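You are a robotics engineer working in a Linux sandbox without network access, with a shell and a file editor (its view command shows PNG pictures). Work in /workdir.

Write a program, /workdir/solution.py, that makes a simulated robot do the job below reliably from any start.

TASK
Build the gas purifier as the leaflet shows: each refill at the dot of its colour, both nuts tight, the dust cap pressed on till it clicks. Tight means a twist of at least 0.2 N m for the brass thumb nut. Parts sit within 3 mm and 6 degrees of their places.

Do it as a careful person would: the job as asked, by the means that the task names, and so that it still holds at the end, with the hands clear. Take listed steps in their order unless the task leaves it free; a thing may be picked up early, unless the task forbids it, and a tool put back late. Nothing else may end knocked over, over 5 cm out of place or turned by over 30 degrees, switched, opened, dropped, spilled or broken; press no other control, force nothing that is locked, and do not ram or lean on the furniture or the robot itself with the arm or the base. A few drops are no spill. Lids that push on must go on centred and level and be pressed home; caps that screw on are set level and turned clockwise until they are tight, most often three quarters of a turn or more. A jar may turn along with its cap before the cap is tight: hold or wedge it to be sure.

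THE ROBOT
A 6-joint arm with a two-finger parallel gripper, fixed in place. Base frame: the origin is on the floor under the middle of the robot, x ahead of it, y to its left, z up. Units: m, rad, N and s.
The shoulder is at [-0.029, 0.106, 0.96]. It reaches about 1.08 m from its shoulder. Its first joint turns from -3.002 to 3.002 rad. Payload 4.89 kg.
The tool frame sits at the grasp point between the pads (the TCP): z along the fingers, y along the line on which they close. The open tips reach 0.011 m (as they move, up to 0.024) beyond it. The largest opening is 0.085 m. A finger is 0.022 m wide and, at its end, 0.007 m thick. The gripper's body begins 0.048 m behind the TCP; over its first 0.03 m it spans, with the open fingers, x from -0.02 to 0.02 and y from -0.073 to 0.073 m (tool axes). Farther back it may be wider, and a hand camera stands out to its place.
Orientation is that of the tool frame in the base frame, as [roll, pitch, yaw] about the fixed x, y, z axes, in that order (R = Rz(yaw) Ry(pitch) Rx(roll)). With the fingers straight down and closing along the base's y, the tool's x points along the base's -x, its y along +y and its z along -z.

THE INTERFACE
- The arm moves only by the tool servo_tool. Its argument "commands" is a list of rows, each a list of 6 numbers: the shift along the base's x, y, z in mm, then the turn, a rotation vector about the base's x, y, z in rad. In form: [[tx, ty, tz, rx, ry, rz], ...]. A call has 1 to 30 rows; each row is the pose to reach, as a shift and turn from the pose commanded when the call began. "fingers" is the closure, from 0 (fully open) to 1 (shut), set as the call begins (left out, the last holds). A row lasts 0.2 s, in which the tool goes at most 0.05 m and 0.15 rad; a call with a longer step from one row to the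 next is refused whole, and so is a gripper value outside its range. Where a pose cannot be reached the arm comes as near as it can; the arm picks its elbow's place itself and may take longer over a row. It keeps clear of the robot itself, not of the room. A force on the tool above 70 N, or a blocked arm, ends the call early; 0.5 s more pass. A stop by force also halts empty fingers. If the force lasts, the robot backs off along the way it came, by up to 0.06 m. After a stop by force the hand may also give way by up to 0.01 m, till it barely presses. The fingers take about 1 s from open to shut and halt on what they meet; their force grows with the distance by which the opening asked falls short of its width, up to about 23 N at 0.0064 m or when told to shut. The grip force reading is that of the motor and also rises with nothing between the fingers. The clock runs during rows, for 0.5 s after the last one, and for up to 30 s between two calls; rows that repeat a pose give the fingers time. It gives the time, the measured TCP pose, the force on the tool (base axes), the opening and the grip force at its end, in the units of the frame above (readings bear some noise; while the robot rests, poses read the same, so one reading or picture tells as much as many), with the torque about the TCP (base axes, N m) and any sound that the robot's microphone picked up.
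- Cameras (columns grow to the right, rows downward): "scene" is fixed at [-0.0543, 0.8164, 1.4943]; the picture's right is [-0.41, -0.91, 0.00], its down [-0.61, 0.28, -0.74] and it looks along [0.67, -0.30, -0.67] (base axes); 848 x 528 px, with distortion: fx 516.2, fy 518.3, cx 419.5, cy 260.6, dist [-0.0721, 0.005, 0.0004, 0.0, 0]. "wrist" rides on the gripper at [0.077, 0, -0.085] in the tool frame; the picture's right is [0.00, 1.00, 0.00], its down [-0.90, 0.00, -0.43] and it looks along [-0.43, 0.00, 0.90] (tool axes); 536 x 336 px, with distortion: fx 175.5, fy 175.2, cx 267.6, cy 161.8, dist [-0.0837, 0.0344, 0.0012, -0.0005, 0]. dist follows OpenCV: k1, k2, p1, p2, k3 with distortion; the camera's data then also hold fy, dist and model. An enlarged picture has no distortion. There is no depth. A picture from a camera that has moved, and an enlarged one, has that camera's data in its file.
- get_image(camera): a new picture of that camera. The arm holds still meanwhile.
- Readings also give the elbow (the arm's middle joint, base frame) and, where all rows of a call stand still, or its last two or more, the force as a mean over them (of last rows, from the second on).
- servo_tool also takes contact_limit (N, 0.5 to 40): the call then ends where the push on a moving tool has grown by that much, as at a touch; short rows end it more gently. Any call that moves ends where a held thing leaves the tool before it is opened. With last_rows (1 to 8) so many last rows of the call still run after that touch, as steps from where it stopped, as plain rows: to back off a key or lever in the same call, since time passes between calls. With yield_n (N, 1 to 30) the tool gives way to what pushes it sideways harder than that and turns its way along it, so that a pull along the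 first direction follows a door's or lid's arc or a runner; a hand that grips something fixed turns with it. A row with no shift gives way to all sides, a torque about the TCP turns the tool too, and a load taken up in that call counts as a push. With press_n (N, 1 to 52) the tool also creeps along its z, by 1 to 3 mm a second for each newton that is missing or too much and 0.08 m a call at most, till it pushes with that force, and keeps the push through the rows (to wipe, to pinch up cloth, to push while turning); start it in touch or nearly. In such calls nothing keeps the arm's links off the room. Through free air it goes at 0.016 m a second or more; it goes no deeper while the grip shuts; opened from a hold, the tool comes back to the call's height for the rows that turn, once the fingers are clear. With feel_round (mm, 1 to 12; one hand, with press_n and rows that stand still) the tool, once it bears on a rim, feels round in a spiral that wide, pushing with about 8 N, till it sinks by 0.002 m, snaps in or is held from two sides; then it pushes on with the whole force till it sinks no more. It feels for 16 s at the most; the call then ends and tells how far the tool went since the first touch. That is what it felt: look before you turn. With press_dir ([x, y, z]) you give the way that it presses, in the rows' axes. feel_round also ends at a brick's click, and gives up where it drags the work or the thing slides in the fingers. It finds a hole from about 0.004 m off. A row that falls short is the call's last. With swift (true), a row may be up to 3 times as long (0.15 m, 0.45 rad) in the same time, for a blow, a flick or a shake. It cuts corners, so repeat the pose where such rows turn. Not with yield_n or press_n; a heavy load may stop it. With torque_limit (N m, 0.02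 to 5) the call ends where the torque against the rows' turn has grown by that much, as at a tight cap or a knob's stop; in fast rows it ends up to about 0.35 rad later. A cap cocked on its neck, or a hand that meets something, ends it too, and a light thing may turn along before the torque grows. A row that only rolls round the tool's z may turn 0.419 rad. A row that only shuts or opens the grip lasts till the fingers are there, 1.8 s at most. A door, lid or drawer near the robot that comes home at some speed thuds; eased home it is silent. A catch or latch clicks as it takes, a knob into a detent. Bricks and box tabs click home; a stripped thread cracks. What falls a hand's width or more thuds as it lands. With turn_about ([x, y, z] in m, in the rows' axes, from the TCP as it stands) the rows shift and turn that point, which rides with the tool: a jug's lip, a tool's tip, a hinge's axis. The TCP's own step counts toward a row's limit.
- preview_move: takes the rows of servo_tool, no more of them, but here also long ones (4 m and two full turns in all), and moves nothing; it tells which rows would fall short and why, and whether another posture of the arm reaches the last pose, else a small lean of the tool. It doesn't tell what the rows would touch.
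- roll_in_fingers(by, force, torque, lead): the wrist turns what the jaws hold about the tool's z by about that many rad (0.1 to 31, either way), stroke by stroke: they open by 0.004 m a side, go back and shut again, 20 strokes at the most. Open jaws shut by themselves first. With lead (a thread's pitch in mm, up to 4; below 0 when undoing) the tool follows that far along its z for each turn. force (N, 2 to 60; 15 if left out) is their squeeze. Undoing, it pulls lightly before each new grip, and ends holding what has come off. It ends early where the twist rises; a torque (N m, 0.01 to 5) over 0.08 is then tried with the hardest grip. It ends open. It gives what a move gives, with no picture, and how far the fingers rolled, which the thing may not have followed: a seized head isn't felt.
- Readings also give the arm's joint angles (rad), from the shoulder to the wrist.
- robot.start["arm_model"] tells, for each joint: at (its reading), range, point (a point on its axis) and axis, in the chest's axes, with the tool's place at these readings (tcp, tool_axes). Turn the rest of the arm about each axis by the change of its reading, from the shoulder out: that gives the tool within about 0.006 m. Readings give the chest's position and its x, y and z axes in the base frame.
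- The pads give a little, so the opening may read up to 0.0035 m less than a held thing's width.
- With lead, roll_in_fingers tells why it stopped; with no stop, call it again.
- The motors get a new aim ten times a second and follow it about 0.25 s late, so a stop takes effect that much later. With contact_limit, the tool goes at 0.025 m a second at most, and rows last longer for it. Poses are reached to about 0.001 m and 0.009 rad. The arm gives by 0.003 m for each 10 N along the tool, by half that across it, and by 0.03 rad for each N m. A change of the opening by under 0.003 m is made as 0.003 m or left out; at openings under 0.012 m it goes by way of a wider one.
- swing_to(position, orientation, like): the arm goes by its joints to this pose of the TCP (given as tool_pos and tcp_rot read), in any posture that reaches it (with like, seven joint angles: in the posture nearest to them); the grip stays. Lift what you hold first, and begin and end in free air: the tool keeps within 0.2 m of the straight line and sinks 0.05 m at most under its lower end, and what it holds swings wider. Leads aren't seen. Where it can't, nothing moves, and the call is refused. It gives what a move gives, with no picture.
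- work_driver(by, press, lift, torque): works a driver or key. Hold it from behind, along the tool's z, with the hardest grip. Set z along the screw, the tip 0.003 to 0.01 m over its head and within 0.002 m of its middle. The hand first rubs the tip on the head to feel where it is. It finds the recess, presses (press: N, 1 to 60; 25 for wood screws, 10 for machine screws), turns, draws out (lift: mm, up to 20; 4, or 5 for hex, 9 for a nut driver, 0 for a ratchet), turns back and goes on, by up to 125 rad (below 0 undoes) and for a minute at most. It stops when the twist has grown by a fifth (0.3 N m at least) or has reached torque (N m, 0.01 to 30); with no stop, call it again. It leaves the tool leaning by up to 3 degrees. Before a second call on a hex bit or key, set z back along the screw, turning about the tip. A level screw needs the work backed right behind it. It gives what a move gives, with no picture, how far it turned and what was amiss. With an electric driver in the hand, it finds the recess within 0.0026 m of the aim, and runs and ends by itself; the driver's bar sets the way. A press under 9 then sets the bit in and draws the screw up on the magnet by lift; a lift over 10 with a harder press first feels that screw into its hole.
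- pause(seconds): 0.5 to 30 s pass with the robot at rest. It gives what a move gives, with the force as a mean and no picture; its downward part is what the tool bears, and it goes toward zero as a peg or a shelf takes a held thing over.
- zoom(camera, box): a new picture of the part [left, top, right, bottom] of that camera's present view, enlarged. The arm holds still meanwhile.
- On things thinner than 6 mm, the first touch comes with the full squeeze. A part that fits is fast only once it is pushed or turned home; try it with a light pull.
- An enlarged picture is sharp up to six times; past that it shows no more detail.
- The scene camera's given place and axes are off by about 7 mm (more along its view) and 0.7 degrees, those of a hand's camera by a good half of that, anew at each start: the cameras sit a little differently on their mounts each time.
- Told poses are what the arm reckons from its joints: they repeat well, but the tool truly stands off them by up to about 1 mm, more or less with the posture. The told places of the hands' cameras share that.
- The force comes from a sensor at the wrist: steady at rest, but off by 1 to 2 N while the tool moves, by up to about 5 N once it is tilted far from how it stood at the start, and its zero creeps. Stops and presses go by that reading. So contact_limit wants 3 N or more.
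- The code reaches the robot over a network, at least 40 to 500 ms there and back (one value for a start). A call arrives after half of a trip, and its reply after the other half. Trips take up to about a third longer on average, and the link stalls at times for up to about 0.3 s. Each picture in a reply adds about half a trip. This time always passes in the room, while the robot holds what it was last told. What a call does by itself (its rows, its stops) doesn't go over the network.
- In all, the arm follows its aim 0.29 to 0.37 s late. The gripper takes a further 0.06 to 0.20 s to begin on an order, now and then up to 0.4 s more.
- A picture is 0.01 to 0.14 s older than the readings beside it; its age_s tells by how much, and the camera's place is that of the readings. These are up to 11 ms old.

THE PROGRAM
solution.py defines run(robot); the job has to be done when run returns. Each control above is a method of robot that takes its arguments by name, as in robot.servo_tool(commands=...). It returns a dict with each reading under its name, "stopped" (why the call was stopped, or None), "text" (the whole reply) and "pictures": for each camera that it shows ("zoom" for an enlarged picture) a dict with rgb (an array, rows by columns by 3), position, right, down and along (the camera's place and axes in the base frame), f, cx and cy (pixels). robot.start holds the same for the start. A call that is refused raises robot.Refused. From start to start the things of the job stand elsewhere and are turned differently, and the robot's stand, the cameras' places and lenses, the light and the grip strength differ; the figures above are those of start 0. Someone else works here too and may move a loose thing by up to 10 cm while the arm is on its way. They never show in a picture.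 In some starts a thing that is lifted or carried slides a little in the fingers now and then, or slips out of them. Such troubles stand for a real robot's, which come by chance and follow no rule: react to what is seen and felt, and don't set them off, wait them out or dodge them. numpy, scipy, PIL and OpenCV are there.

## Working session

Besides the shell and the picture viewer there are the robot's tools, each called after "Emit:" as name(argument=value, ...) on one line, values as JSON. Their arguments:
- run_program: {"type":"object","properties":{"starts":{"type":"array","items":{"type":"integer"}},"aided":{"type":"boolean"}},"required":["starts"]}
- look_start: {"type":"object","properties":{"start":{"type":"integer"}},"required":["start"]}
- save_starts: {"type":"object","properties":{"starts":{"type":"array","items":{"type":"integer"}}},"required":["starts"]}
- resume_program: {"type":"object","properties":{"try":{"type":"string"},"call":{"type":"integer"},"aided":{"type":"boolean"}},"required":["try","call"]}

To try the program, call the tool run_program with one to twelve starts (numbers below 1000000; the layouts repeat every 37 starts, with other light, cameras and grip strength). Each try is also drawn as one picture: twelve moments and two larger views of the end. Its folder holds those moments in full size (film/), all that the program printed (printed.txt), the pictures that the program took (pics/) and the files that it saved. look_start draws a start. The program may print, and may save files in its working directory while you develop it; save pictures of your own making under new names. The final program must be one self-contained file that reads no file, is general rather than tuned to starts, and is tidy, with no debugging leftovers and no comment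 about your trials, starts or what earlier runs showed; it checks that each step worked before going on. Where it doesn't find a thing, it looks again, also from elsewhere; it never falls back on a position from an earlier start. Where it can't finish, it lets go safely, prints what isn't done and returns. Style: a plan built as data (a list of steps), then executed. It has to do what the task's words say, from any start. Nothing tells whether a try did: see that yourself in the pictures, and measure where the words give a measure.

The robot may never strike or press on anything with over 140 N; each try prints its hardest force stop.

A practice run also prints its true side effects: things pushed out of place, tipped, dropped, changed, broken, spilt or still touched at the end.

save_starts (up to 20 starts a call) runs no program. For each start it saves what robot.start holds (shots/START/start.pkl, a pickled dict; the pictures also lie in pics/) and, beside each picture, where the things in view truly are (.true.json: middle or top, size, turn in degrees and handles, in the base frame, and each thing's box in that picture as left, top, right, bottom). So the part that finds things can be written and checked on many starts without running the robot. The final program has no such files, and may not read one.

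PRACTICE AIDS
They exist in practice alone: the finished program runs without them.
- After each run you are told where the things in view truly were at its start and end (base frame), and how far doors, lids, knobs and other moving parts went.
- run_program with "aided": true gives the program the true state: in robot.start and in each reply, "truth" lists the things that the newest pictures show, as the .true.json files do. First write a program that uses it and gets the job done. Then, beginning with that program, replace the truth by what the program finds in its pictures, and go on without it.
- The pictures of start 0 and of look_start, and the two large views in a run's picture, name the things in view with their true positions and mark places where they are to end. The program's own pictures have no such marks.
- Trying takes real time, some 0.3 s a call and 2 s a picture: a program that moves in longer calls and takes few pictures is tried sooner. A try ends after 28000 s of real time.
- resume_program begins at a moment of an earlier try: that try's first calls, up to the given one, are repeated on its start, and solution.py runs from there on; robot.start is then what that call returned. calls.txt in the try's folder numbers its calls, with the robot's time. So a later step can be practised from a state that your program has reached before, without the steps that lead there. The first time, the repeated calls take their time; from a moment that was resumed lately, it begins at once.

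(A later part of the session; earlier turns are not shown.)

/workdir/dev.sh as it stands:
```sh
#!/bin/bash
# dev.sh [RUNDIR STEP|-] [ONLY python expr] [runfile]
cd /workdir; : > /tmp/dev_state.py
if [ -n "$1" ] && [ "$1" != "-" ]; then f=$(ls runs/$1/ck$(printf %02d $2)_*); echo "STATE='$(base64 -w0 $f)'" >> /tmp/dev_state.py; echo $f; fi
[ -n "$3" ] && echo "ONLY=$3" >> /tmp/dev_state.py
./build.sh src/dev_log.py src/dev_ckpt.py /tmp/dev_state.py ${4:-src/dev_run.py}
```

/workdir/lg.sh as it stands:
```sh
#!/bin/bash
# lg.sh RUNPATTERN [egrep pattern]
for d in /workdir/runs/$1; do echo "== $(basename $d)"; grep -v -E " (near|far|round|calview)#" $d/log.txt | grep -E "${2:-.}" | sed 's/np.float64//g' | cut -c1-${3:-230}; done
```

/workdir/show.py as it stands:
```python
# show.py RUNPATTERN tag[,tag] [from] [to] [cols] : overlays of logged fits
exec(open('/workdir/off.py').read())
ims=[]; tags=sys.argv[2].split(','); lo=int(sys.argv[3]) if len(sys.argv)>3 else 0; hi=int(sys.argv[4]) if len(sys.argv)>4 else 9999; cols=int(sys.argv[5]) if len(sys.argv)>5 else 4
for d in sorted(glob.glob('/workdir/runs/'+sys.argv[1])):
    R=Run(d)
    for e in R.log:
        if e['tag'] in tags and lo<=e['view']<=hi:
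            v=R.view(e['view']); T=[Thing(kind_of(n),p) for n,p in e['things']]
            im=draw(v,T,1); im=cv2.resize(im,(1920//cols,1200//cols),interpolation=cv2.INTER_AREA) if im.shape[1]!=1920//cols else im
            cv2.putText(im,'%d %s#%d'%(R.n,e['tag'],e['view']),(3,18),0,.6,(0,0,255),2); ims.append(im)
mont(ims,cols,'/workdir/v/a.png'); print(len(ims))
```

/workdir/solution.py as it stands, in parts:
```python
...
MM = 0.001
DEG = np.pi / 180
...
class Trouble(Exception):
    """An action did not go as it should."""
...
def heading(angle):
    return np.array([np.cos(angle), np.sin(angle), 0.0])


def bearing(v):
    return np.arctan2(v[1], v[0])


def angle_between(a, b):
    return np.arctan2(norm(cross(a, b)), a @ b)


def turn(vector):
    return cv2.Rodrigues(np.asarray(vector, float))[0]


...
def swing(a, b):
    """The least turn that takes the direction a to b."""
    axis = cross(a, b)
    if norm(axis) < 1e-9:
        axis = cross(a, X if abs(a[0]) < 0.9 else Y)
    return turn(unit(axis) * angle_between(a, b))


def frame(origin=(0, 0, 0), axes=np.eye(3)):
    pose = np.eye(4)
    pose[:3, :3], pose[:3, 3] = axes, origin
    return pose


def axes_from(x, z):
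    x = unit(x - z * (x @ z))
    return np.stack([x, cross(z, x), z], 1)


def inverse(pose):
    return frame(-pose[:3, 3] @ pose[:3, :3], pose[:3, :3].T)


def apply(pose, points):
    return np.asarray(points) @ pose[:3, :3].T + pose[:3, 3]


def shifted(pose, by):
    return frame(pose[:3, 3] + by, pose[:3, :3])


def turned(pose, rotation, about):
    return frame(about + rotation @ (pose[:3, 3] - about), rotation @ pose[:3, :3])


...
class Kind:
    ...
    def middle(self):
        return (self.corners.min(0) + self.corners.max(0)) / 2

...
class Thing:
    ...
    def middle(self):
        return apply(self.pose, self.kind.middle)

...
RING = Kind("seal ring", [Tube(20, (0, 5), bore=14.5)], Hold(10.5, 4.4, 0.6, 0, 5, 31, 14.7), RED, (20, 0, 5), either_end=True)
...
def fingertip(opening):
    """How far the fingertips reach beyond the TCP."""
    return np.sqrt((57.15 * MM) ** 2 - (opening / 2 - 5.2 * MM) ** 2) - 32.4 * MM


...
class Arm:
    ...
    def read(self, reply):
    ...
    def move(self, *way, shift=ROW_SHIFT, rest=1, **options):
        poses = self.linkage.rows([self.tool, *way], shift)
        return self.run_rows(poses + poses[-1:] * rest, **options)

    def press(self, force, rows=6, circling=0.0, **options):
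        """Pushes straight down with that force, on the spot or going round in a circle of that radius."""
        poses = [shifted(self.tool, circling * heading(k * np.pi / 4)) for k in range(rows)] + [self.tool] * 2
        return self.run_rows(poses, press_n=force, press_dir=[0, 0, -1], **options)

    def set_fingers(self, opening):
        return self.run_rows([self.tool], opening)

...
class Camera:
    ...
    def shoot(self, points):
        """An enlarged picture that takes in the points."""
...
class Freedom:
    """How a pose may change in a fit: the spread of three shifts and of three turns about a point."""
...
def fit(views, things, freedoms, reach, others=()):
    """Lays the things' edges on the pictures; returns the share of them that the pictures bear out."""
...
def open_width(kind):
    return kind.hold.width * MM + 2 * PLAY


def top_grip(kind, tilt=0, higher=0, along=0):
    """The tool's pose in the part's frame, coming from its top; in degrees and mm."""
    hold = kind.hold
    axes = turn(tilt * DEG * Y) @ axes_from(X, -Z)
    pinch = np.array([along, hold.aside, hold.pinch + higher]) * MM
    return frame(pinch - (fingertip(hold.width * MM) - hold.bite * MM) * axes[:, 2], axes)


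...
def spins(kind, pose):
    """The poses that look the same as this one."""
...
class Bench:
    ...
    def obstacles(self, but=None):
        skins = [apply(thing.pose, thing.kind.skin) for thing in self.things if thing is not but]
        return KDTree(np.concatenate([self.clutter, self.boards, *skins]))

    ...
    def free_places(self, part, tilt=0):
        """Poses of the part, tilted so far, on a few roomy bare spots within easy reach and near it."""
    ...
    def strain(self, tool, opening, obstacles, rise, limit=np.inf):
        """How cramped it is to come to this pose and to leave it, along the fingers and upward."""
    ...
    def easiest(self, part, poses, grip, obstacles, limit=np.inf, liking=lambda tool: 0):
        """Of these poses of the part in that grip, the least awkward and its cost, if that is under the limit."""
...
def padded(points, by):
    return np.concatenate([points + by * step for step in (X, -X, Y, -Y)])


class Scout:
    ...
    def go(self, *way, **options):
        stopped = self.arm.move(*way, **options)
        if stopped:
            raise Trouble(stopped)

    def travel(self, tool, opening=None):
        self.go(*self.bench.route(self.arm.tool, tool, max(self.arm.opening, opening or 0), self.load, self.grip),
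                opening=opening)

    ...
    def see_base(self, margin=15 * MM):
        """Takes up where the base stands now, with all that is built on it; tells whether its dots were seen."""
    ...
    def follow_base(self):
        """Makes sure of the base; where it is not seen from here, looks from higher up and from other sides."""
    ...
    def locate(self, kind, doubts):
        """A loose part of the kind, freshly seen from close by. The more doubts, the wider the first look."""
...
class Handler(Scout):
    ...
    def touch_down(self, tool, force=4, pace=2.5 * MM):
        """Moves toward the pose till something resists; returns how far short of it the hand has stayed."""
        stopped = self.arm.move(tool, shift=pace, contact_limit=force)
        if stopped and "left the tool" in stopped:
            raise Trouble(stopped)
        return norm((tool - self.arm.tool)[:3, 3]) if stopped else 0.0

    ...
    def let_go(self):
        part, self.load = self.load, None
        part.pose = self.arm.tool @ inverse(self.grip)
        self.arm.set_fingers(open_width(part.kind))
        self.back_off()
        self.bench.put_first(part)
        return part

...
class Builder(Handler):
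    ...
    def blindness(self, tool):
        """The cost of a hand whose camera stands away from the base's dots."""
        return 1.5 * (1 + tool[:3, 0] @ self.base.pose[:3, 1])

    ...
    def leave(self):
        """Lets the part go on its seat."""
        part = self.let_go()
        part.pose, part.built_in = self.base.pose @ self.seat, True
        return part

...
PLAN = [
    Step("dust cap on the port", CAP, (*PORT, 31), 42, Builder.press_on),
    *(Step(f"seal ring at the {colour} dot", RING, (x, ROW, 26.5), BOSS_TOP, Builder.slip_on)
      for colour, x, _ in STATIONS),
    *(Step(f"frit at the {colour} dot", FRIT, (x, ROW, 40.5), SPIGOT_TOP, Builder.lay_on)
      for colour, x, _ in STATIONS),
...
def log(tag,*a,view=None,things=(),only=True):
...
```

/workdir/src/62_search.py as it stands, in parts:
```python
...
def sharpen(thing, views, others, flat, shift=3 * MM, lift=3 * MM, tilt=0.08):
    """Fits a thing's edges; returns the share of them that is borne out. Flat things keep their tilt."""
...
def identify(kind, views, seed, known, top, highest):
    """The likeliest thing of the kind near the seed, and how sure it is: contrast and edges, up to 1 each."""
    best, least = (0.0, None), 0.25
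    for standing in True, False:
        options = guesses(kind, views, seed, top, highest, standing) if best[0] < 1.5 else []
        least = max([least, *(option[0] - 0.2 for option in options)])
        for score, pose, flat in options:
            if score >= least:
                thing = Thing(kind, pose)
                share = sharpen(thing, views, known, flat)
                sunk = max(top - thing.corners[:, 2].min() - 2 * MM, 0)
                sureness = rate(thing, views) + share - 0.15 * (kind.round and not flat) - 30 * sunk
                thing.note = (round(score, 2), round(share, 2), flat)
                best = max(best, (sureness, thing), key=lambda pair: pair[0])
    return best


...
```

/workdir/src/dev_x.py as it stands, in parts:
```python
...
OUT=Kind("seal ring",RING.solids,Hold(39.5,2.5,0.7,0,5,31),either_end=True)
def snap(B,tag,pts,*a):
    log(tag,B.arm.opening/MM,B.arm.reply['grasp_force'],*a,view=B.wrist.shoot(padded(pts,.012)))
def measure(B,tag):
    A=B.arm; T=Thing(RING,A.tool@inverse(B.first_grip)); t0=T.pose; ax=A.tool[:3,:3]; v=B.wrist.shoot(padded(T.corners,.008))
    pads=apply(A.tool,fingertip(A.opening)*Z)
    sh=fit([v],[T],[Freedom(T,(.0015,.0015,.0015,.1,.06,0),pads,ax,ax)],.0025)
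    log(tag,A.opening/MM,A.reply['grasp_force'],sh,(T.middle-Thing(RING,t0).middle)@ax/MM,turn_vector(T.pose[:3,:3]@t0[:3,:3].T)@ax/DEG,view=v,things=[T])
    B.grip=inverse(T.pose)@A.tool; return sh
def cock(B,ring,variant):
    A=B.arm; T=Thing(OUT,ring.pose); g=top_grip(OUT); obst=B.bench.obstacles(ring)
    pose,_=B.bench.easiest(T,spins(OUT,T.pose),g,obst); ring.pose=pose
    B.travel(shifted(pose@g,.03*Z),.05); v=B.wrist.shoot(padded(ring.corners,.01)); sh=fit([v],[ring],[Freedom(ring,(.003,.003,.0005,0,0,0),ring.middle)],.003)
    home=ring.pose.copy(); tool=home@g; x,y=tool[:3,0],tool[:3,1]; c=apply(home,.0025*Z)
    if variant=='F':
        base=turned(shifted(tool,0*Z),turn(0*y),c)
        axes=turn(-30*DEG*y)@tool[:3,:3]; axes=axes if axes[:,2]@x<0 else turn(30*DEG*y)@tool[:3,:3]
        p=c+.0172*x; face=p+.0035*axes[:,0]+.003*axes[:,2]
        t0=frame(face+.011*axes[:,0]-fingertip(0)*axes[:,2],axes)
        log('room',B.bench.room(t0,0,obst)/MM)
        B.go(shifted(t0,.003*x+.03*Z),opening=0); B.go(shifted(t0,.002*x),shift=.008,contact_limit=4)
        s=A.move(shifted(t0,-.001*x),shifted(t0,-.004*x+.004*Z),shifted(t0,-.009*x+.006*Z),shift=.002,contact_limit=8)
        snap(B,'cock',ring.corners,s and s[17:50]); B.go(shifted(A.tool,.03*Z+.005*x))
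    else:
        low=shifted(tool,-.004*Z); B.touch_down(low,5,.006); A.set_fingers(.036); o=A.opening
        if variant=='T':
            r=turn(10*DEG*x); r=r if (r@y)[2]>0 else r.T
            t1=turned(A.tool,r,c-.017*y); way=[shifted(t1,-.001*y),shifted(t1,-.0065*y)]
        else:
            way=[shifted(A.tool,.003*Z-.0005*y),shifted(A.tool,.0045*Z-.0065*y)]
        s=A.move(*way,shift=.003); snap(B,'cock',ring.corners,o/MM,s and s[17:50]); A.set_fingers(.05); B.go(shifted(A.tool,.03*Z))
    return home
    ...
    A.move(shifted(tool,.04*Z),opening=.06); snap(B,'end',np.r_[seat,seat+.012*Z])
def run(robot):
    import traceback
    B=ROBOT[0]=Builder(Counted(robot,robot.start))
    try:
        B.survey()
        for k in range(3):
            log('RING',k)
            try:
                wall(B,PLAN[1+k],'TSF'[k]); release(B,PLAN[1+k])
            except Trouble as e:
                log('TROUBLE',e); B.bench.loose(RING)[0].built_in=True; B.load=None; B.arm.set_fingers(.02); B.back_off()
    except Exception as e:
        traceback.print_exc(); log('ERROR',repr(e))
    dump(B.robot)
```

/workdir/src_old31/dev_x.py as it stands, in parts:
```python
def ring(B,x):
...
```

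```bash
cd /workdir; python3 - <<'EOF'
p='src/62_search.py'; s=open(p).read()
s=s.replace("if best[0] < 1.5 else []","if best[0] < 1.6 else []")
s=s.replace("""                share = sharpen(thing, views, known, flat)
""","""                share = [sharpen(thing, views, known, flat) for _ in range(1 if flat else 3)][-1]
""")
open(p,'w').write(s)
s=open('src/dev_x.py').read()
a=s.index('def cock('); b=s.index('def run(')
s=s[:a]+'''def cock(B,ring):
    A=B.arm; T=Thing(OUT,ring.pose); g=top_grip(OUT); obst=B.bench.obstacles(ring)
    pose,_=B.bench.easiest(T,spins(OUT,T.pose),g,obst); ring.pose=pose
    B.travel(shifted(pose@g,.03*Z),.05); v=B.wrist.shoot(padded(ring.corners,.01)); sh=fit([v],[ring],[Freedom(ring,(.003,.003,.0005,0,0,0),ring.middle)],.003)
    home=ring.pose.copy(); tool=home@g; x,y=tool[:3,0],tool[:3,1]; c=apply(home,.0025*Z)
    low=shifted(tool,-.004*Z); B.touch_down(low,5,.006); A.set_fingers(.036); o=A.opening
    r=turn(10*DEG*x); r=r if (r@y)[2]>0 else r.T
    t1=turned(A.tool,r,c-.017*y); way=[shifted(t1,-.001*y),shifted(t1,-.0065*y)]
    s=A.move(*way,shift=.003); snap(B,'cock',ring.corners,o/MM,s and s[17:50]); A.set_fingers(.05); B.go(shifted(A.tool,.03*Z))
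def grab(B,ring):
    A=B.arm; ax=ring.pose[:3,2]*np.sign(ring.pose[2,2]); tilt=np.arccos(ax[2]); log('state',tilt/DEG)
    g=top_grip(RING); up=bearing(-ax); mid=ring.middle; true=frame(mid-.0025*ax,swing(Z,ax))
    poses=[frame(mid-.0025*Z+(.0147*(np.cos(tilt)-1))*heading(up),turn((up-np.pi/2+d*DEG)*Z)) for d in ((0,15,-15) if tilt>.05 else range(0,360,20))]
    grips=[g,frame(g[:3,3],g[:3,:3]@turn(np.pi*Z))]; obst=B.bench.obstacles(ring)
    (pose,cost),g=min(((B.bench.easiest(ring,[p],h,obst),h,k) for h in grips for k,p in enumerate(poses)),key=lambda p:p[0][1]+p[2]*(tilt>.05))[:2]
    if pose is None: raise Trouble('no grip')
    tool=shifted(pose@g,.0147*np.tan(tilt)*Z); B.travel(shifted(tool,.025*Z),open_width(RING))
    short=B.touch_down(shifted(tool,-.011*Z),3,.003); low=A.tool
    A.set_fingers(0); snap(B,'shut',ring.corners,11-short/MM,A.force)
    B.load=ring; B.grip=B.first_grip=inverse(true)@A.tool
    s=A.move(shifted(low,.02*Z),shift=.004); measure(B,'up')
    if A.opening<.004: raise Trouble('lost')
    B.first_grip=B.grip; return g
def wall(B,step,variant):
    A=B.arm; ring=B.locate(RING,0)
    for k in range(3):
        if abs(ring.pose[2,2])>.99 and ring.middle[2]>B.bench.top+.014: cock(B,ring); ring=B.locate(RING,0)
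    g=grab(B,ring)
    if variant!='A':
        level=frame(g[:3,3]-.0038*Z,g[:3,:3]); obst=B.bench.obstacles(ring)
        place,_=B.bench.easiest(ring,B.bench.free_places(ring),shifted(level,.001*Z),obst); tool=place@level
        B.travel(shifted(tool,.03*Z)); short=B.touch_down(shifted(tool,-.004*Z),9,.003); B.grip=B.first_grip=level; log('flat',4-short/MM,A.force,A.opening/MM); measure(B,'levelled')
        if variant=='B2':
            B.let_go(); ring=B.locate(RING,0); g=grab(B,ring)
        else:
            B.go(shifted(A.tool,.02*Z),shift=.005); measure(B,'up'); B.first_grip=B.grip
    return ring
def feel(B,tool):
    A=B.arm; A.move(shifted(tool,.02*Z),opening=.031,rest=3); A.move(shifted(tool,-.006*Z),shift=.004,contact_limit=4); d=(A.tool-tool)[2,3]/MM; log('top',d); return d
def release(B,step,ring):
    A=B.arm; pts=lambda: apply(A.tool@inverse(B.grip),RING.corners)
    def at(yaw,h):
        axes=B.base.pose[:3,:3]@axes_from(heading(yaw),-Z); m=axes@apply(inverse(B.grip),RING.middle)
        p=apply(B.base.pose,np.array([*step.seat[:2],h])*MM); return frame(p-m*[1,1,0]+fingertip(.01)*Z,axes)
    obst=B.bench.obstacles(ring)
    yaw=min(np.arange(0,360,10)*DEG,key=lambda y:B.bench.strain(at(y,62),.021,obst,.13)+B.blindness(at(y,62)))
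    B.travel(shifted(at(yaw,190),-.04*B.base.pose[:3,1])); B.follow_base(); B.travel(at(yaw,190))
    B.go(at(yaw,75),shift=.025); measure(B,'close'); B.see_base(); B.go(at(yaw,62.5),shift=.003); snap(B,'over',pts(),yaw/DEG)
    B.seat=frame(np.array(step.seat)*MM); seat=apply(B.base.pose@B.seat,RING.corners)
    part=B.leave(); snap(B,'left',np.r_[seat,seat+.012*Z])
    T=Thing(OUT,part.pose); g=top_grip(OUT); here=A.tool
    pose,_=B.bench.easiest(T,spins(OUT,T.pose),g,B.bench.obstacles(part),liking=lambda t:angle_between(t[:3,0],here[:3,0]))
    tool=frame(apply(part.pose,.005*Z)+fingertip(.031)*Z,(pose@g)[:3,:3]); B.go(shifted(tool,.06*Z))
    d=feel(B,tool)
    for c in 1,2,3:
        if d>2.5: A.press(8,10,c*MM); d=feel(B,tool)
    A.move(shifted(tool,.04*Z),opening=.06); snap(B,'end',np.r_[seat,seat+.012*Z])
'''+s[b:]
s=s.replace("wall(B,PLAN[1+k],'TSF'[k]); release(B,PLAN[1+k])","release(B,PLAN[1+k],wall(B,PLAN[1+k],['A','B1','B2'][k]))")
open('src/dev_x.py','w').write(s)
EOF
./dev.sh - - "" src/dev_x.py; python3 -c "import ast;ast.parse(open('solution.py').read())"
```

```text
(no output)
```

Emit:
run_program(starts=[1,2,7,12], aided=true)

```text
start 1: the program ran to its end; ended at 412 s after 250 calls; force stops 0; side effects: pur seal0 is still touched; picture: runs/037_start1/film.png
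truly, at the start (base frame, m): purifier base middle [0.61, 0.444, 0.838], turned 62.0 degrees; red seal ring middle [0.29, 0.66, 0.768], turned -46.0 degrees; bronze frit middle [0.34, 0.709, 0.768], turned -46.0 degrees; blue moisture refill middle [0.527, 0.649, 0.794], turned 17.0 degrees; clear sleeve middle [0.781, 0.565, 0.801], turned -138.0 degrees; sleeve head middle [0.771, 0.325, 0.772], turned -45.0 degrees; red seal ring middle [0.342, 0.606, 0.768], turned -46.0 degrees; bronze frit middle [0.393, 0.655, 0.768], turned -46.0 degrees; green oxygen refill middle [0.463, 0.77, 0.794], turned 170.0 degrees; clear sleeve middle [0.964, 0.375, 0.801], turned -93.0 degrees; sleeve head middle [0.824, 0.272, 0.772], turned -45.0 degrees; red seal ring middle [0.395, 0.552, 0.768], turned -46.0 degrees; bronze frit middle [0.445, 0.601, 0.768], turned -46.0 degrees; black hydrocarbon refill middle [0.48, 0.711, 0.794], turned -70.0 degrees; clear sleeve middle [0.919, 0.302, 0.809], turned 71.0 degrees; sleeve head middle [0.877, 0.219, 0.772], turned -45.0 degrees
truly, at the end (base frame, m): purifier base middle [0.61, 0.444, 0.838], turned 62.0 degrees; red seal ring middle [0.768, 0.566, 1.0], turned -65.0 degrees; bronze frit middle [0.34, 0.709, 0.768], turned -46.0 degrees; blue moisture refill middle [0.527, 0.649, 0.794], turned 17.0 degrees; clear sleeve middle [0.781, 0.565, 0.801], turned -138.0 degrees; sleeve head middle [0.771, 0.325, 0.772], turned -45.0 degrees; red seal ring middle [0.639, 0.457, 0.787], turned -6.0 degrees; bronze frit middle [0.393, 0.655, 0.768], turned -46.0 degrees; green oxygen refill middle [0.463, 0.77, 0.794], turned 170.0 degrees; clear sleeve middle [0.964, 0.375, 0.801], turned -93.0 degrees; sleeve head middle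 [0.824, 0.272, 0.772], turned -45.0 degrees; red seal ring middle [0.579, 0.399, 0.788], turned -5.0 degrees; bronze frit middle [0.445, 0.601, 0.768], turned -46.0 degrees; black hydrocarbon refill middle [0.48, 0.711, 0.794], turned -70.0 degrees; clear sleeve middle [0.919, 0.302, 0.809], turned 71.0 degrees; sleeve head middle [0.877, 0.219, 0.772], turned -45.0 degrees
Traceback (most recent call last):
  File "solution.py", line 2000, in run
    release(B,PLAN[1+k],wall(B,PLAN[1+k],['A','B1','B2'][k]))
                        ~~~~^^^^^^^^^^^^^^^^^^^^^^^^^^^^^^^^
  File "solution.py", line 1968, in wall
    B.let_go(); ring=B.locate(RING,0); g=grab(B,ring)
                     ~~~~~~~~^^^^^^^^
  File "solution.py", line 1480, in locate
    raise Trouble(f"no loose {kind.name} is to be seen")
<run_path>.Trouble: no loose seal ring is to be seen

During handling of the above exception, another exception occurred:

Traceback (most recent call last):
  File "solution.py", line 2002, in run
    log('TROUBLE',e); B.bench.loose(RING)[0].built_in=True; B.load=None; B.arm.set_fingers(.02); B.back_off()
                      ~~~~~~~~~~~~~~~~~~~^^^
IndexError: list index out of range

start 2: the program ran to its end; ended at 259 s after 162 calls; force stops 0; side effects: none; picture: runs/037_start2/film.png
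truly, at the start (base frame, m): purifier base middle [0.656, 0.51, 0.838], turned -65.0 degrees; red seal ring middle [0.331, 0.699, 0.768], turned -45.0 degrees; bronze frit middle [0.38, 0.749, 0.768], turned -45.0 degrees; blue moisture refill middle [0.55, 0.706, 0.794], turned -45.0 degrees; clear sleeve middle [0.98, 0.431, 0.801], turned -121.0 degrees; sleeve head middle [0.802, 0.398, 0.772], turned -118.0 degrees; red seal ring middle [0.384, 0.646, 0.768], turned -45.0 degrees; bronze frit middle [0.433, 0.695, 0.768], turned -45.0 degrees; green oxygen refill middle [0.468, 0.822, 0.794], turned -36.0 degrees; clear sleeve middle [0.806, 0.541, 0.801], turned 76.0 degrees; sleeve head middle [0.859, 0.308, 0.772], turned -45.0 degrees; red seal ring middle [0.437, 0.593, 0.768], turned -45.0 degrees; bronze frit middle [0.486, 0.642, 0.768], turned -45.0 degrees; black hydrocarbon refill middle [0.509, 0.778, 0.794], turned 168.0 degrees; clear sleeve middle [0.936, 0.32, 0.809], turned -101.0 degrees; sleeve head middle [0.912, 0.255, 0.772], turned -45.0 degrees
truly, at the end (base frame, m): purifier base middle [0.656, 0.51, 0.838], turned -65.0 degrees; red seal ring middle [0.357, 0.673, 0.76], turned -59.0 degrees; bronze frit middle [0.38, 0.748, 0.768], turned -45.0 degrees; blue moisture refill middle [0.55, 0.706, 0.794], turned -45.0 degrees; clear sleeve middle [0.98, 0.431, 0.801], turned -121.0 degrees; red seal ring middle [0.657, 0.508, 0.788], turned -63.0 degrees; bronze frit middle [0.433, 0.695, 0.768], turned -45.0 degrees; green oxygen refill middle [0.468, 0.822, 0.794], turned -36.0 degrees; clear sleeve middle [0.806, 0.541, 0.801], turned 76.0 degrees; red seal ring middle [0.64, 0.565, 0.788], turned -120.0 degrees; bronze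 frit middle [0.487, 0.642, 0.768], turned -45.0 degrees; black hydrocarbon refill middle [0.509, 0.778, 0.794], turned 168.0 degrees; clear sleeve middle [0.936, 0.32, 0.809], turned -101.0 degrees; sleeve head middle [0.912, 0.255, 0.772], turned -45.0 degrees; filling parts board middle [0.444, 0.706, 0.76], turned -45.0 degrees; leaflet middle [0.701, 0.867, 0.883], turned -53.0 degrees

start 7: the program ran to its end; ended at 434 s after 250 calls; force stops 0; side effects: pur seal0 is still touched; picture: runs/037_start7/film.png
truly, at the start (base frame, m): purifier base middle [0.534, 0.521, 0.838], turned -86.0 degrees; red seal ring middle [0.224, 0.73, 0.768], turned -42.0 degrees; bronze frit middle [0.271, 0.782, 0.768], turned -42.0 degrees; blue moisture refill middle [0.435, 0.827, 0.794], turned -4.0 degrees; clear sleeve middle [0.938, 0.247, 0.801], turned -9.0 degrees; sleeve head middle [0.747, 0.412, 0.772], turned -154.0 degrees; red seal ring middle [0.28, 0.68, 0.768], turned -42.0 degrees; bronze frit middle [0.327, 0.732, 0.768], turned -42.0 degrees; green oxygen refill middle [0.371, 0.84, 0.794], turned 47.0 degrees; clear sleeve middle [0.862, 0.463, 0.801], turned 7.0 degrees; sleeve head middle [0.726, 0.356, 0.772], turned 40.0 degrees; red seal ring middle [0.336, 0.63, 0.768], turned -42.0 degrees; bronze frit middle [0.383, 0.682, 0.768], turned -42.0 degrees; black hydrocarbon refill middle [0.387, 0.799, 0.794], turned -42.0 degrees; clear sleeve middle [0.947, 0.375, 0.801], turned 21.0 degrees; sleeve head middle [0.836, 0.32, 0.772], turned 170.0 degrees
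truly, at the end (base frame, m): purifier base middle [0.534, 0.521, 0.838], turned -86.0 degrees; red seal ring middle [0.693, 0.645, 0.988], turned -63.0 degrees; bronze frit middle [0.271, 0.782, 0.768], turned -42.0 degrees; blue moisture refill middle [0.435, 0.827, 0.794], turned -4.0 degrees; clear sleeve middle [0.938, 0.247, 0.801], turned -9.0 degrees; sleeve head middle [0.747, 0.412, 0.772], turned -154.0 degrees; red seal ring middle [0.538, 0.514, 0.779], turned -92.0 degrees; bronze frit middle [0.327, 0.732, 0.768], turned -42.0 degrees; green oxygen refill middle [0.371, 0.84, 0.794], turned 47.0 degrees; clear sleeve middle [0.862, 0.463, 0.801], turned 7.0 degrees; sleeve head middle [0.726, 0.356, 0.772], turned 40.0 degrees; red seal ring middle [0.537, 0.576, 0.788], turned -138.0 degrees; bronze frit middle [0.383, 0.682, 0.768], turned -42.0 degrees; black hydrocarbon refill middle [0.387, 0.799, 0.794], turned -42.0 degrees; clear sleeve middle [0.947, 0.375, 0.801], turned 21.0 degrees; sleeve head middle [0.836, 0.32, 0.772], turned 170.0 degrees
Traceback (most recent call last):
  File "solution.py", line 2000, in run
    release(B,PLAN[1+k],wall(B,PLAN[1+k],['A','B1','B2'][k]))
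                        ~~~~^^^^^^^^^^^^^^^^^^^^^^^^^^^^^^^^
  File "solution.py", line 1968, in wall
    B.let_go(); ring=B.locate(RING,0); g=grab(B,ring)
                     ~~~~~~~~^^^^^^^^
  File "solution.py", line 1480, in locate
    raise Trouble(f"no loose {kind.name} is to be seen")
<run_path>.Trouble: no loose seal ring is to be seen

During handling of the above exception, another exception occurred:

Traceback (most recent call last):
  File "solution.py", line 2002, in run
    log('TROUBLE',e); B.bench.loose(RING)[0].built_in=True; B.load=None; B.arm.set_fingers(.02); B.back_off()
                      ~~~~~~~~~~~~~~~~~~~^^^
IndexError: list index out of range

start 12: the program ran to its end; ended at 318 s after 214 calls; force stops 0; side effects: none; picture: runs/037_start12/film.png
truly, at the start (base frame, m): purifier base middle [0.611, -0.119, 0.838], turned -21.0 degrees; red seal ring middle [0.525, 0.265, 0.768], turned -90.0 degrees; bronze frit middle [0.595, 0.265, 0.768], turned -90.0 degrees; blue moisture refill middle [0.692, 0.079, 0.794], turned -91.0 degrees; clear sleeve middle [0.792, -0.411, 0.801], turned 150.0 degrees; sleeve head middle [0.625, -0.315, 0.772], turned -90.0 degrees; red seal ring middle [0.525, 0.19, 0.768], turned -90.0 degrees; bronze frit middle [0.595, 0.19, 0.768], turned -90.0 degrees; green oxygen refill middle [0.76, 0.355, 0.786], turned -143.0 degrees; clear sleeve middle [0.745, -0.559, 0.801], turned 171.0 degrees; sleeve head middle [0.625, -0.39, 0.772], turned -90.0 degrees; red seal ring middle [0.525, 0.115, 0.768], turned -90.0 degrees; bronze frit middle [0.595, 0.115, 0.768], turned -90.0 degrees; black hydrocarbon refill middle [0.717, 0.195, 0.794], turned -77.0 degrees; clear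 sleeve middle [0.713, -0.427, 0.809], turned 152.0 degrees; sleeve head middle [0.625, -0.465, 0.772], turned -90.0 degrees
truly, at the end (base frame, m): purifier base middle [0.611, -0.119, 0.838], turned -21.0 degrees; red seal ring middle [0.657, -0.156, 0.787], turned 19.0 degrees; bronze frit middle [0.595, 0.265, 0.768], turned -90.0 degrees; blue moisture refill middle [0.692, 0.079, 0.794], turned -91.0 degrees; sleeve head middle [0.625, -0.315, 0.772], turned -90.0 degrees; red seal ring middle [0.62, -0.119, 0.779], turned -24.0 degrees; bronze frit middle [0.595, 0.19, 0.768], turned -90.0 degrees; green oxygen refill middle [0.76, 0.355, 0.786], turned -143.0 degrees; sleeve head middle [0.625, -0.39, 0.772], turned -90.0 degrees; red seal ring middle [0.562, -0.092, 0.788], turned -65.0 degrees; bronze frit middle [0.595, 0.115, 0.768], turned -90.0 degrees; black hydrocarbon refill middle [0.717, 0.195, 0.794], turned -77.0 degrees; clear sleeve middle [0.713, -0.427, 0.809], turned 152.0 degrees; sleeve head middle [0.625, -0.465, 0.772], turned -90.0 degrees; teal clamp bar middle [0.445, -0.438, 0.756], turned -91.0 degrees; brass thumb nut middle [0.56, -0.315, 0.765], turned -90.0 degrees
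```

```bash
cd /workdir; ./lg.sh '037_*' 'RING|cock|state|shut|up|flat|levelled|close|TROUBLE|ERROR|top' 110 | cut -c8- | sed 's/seal ring //' | awk '{printf "%s | ", $0} /RING|start|up/{print ""}'; timeout 200 python3 show.py '037_*' levelled,over,left,end 0 175 7
```

```text
start1 | 
RING 0 | 
cock#25 38.80 7.60 39.50 None | state 23.80 | shut#29 10.80 22.10 6.50 [-0.10 -0.90 0.90] | up#30 10.80 22.10 0.63 [-0.30 0.31 0.74] [1.87 3.96 0.00] | 
close#32 10.80 21.80 0.62 [0.28 0.05 0.11] [0.30 1.27 -0.00] | top 0.99 | RING 1 | 
cock#41 36.50 0.70 40.10  the held thing left the tool; th | state 24.47 | shut#45 10.10 21.90 7.28 [-0.20 -0.60 0.90] | up#46 10.10 21.90 0.79 [0.26 -0.71 0.49] [0.97 -0.01 0.00] | 
flat 4.00 [-1.80 2.10 5.20] 9.10 | levelled#47 9.10 21.60 0.82 [-0.58 -0.94 0.54] [-3.32 -0.24 -0.00] | up#48 9.10 22.00 0.74 [-0.60 -0.94 0.01] [-3.71 -1.65 -0.00] | 
close#50 9.10 21.60 0.76 [0.28 0.24 -0.53] [-1.66 1.19 -0.00] | top 4.54 | top 4.14 | top -5.86 | RING 2 | 
cock#59 38.40 10.40 38.80  the held thing left the tool; th | state 24.42 | shut#63 10.10 21.80 6.46 [-0.30 -0.40 1.00] | up#64 10.10 21.60 0.75 [-0.09 -0.74 -0.05] [0.02 1.15 0.00] | 
flat -2.80 [-0.70 -0.70 0.30] 9.70 | levelled#65 9.70 22.00 0.83 [-0.24 -0.61 0.24] [-5.91 -1.37 -0.00] | TROUBLE no loose is to be seen | ERROR IndexError('list index out of range') | start12 | 
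RING 0 | 
cock#40 39.60 12.20 40.00 None | state 12.24 | shut#44 10.80 36.30 1.72 [-0.70 -2.60 0.40] | up#45 10.80 35.40 0.65 [-0.61 1.02 1.25] [-4.45 0.96 0.00] | 
close#47 10.80 35.60 0.70 [-0.11 0.19 0.32] [-0.43 0.07 0.00] | top 1.70 | RING 1 | 
cock#56 39.60 12.70 40.00 None | state 23.28 | shut#60 11.20 36.20 6.49 [0.00 -0.60 0.40] | up#61 11.20 36.10 0.77 [-0.26 1.32 0.45] [0.94 1.43 0.00] | 
flat 1.00 [-1.30 -0.10 0.60] 10.40 | levelled#62 10.40 36.50 0.82 [-0.38 1.35 -0.21] [-3.58 -0.67 -0.00] | up#63 10.40 36.30 0.83 [-0.53 1.28 -0.06] [-3.52 -0.90 0.00] | 
close#65 10.40 35.60 0.71 [0.18 -0.01 -0.27] [-1.23 1.62 -0.00] | top 10.44 | top -0.76 | RING 2 | 
cock#74 39.20 12.80 39.20 None | state 20.31 | shut#78 10.40 35.70 6.20 [0.10 -0.90 0.20] | up#79 10.40 36.00 0.77 [-0.10 1.18 0.92] [0.17 0.70 -0.00] | 
flat 4.00 [1.40 2.70 7.10] 9.60 | levelled#80 9.60 35.90 0.84 [-0.27 1.36 -0.27] [-2.77 -1.19 0.00] | state 0.00 | shut#84 9.60 35.90 3.41 [0.00 0.10 0.60] | up#85 9.60 35.70 0.85 [0.36 2.37 0.06] [-0.56 -1.85 0.00] | 
close#87 9.60 36.00 0.79 [-0.26 -0.05 0.32] [0.51 -0.31 0.00] | top 7.74 | top -5.16 | start2 | 
RING 0 | 
cock#25 36.70 3.40 40.10  the held thing left the tool; th | state 23.68 | shut#29 10.80 40.90 6.00 [0.30 0.40 0.30] | up#30 10.80 40.80 0.79 [0.02 -1.37 -0.16] [1.13 2.26 -0.00] | 
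close#32 10.80 40.70 0.67 [-0.36 -0.23 0.48] [-0.51 -2.07 -0.00] | top 2.75 | top 2.35 | RING 1 | 
cock#41 38.40 10.60 40.10 None | state 16.79 | shut#45 10.80 41.20 2.77 [1.00 -0.70 1.40] | up#46 10.80 41.20 0.75 [0.55 -0.80 -1.23] [-2.01 1.80 -0.00] | 
flat -3.00 [0.90 -0.20 0.20] 10.30 | levelled#47 10.30 40.80 0.81 [-0.30 -1.14 0.03] [-4.72 0.01 -0.00] | up#48 10.30 40.50 0.79 [-0.34 -1.19 0.01] [-4.60 -0.39 0.00] | 
close#50 10.30 40.90 0.80 [0.08 0.02 -0.17] [-0.20 -0.01 -0.00] | top 2.26 | RING 2 | 
cock#59 37.70 6.10 38.90  the held thing left the tool; th | state 24.52 | shut#63 0.00 32.90 6.71 [0.70 -0.30 0.60] | up#64 0.00 32.60 0.15 [-0.05 0.32 -0.50] [2.24 0.30 0.00] | 
TROUBLE lost | start7 | 
RING 0 | 
cock#25 37.90 5.40 39.20 None | state 23.84 | shut#29 10.40 28.80 7.07 [0.20 -0.60 0.80] | up#30 10.40 28.80 0.74 [-0.47 0.04 -0.23] [1.65 1.96 -0.00] | 
close#32 10.40 28.20 0.73 [-0.12 0.12 0.24] [0.63 -1.53 0.00] | top 9.19 | top 0.29 | RING 1 | 
cock#41 38.80 7.40 38.80 None | state 21.38 | shut#45 10.40 28.90 6.79 [0.10 -0.40 0.40] | up#46 10.40 28.40 0.72 [-1.11 1.01 0.26] [0.05 2.48 0.00] | 
flat 4.00 [-1.80 1.00 4.60] 9.70 | levelled#47 9.70 28.50 0.54 [-0.63 0.54 -0.07] [0.81 -2.87 0.00] | up#48 9.70 28.60 0.52 [-0.87 0.45 0.19] [1.00 -3.14 0.00] | 
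close#50 9.70 29.10 0.54 [-0.26 -0.12 0.19] [-0.72 -1.59 -0.00] | top 8.97 | top -1.93 | RING 2 | 
cock#59 39.20 9.20 39.60 None | state 24.17 | shut#63 9.90 28.90 7.04 [0.20 -0.20 0.60] | up#64 9.90 28.50 0.72 [-0.77 0.15 0.09] [-0.15 0.79 -0.00] | 
flat 4.00 [-2.10 0.00 3.10] 9.20 | levelled#65 9.20 28.80 0.54 [-0.61 0.49 -0.27] [0.54 -2.83 -0.00] | TROUBLE no loose is to be seen | ERROR IndexError('list index out of range') | 34
```

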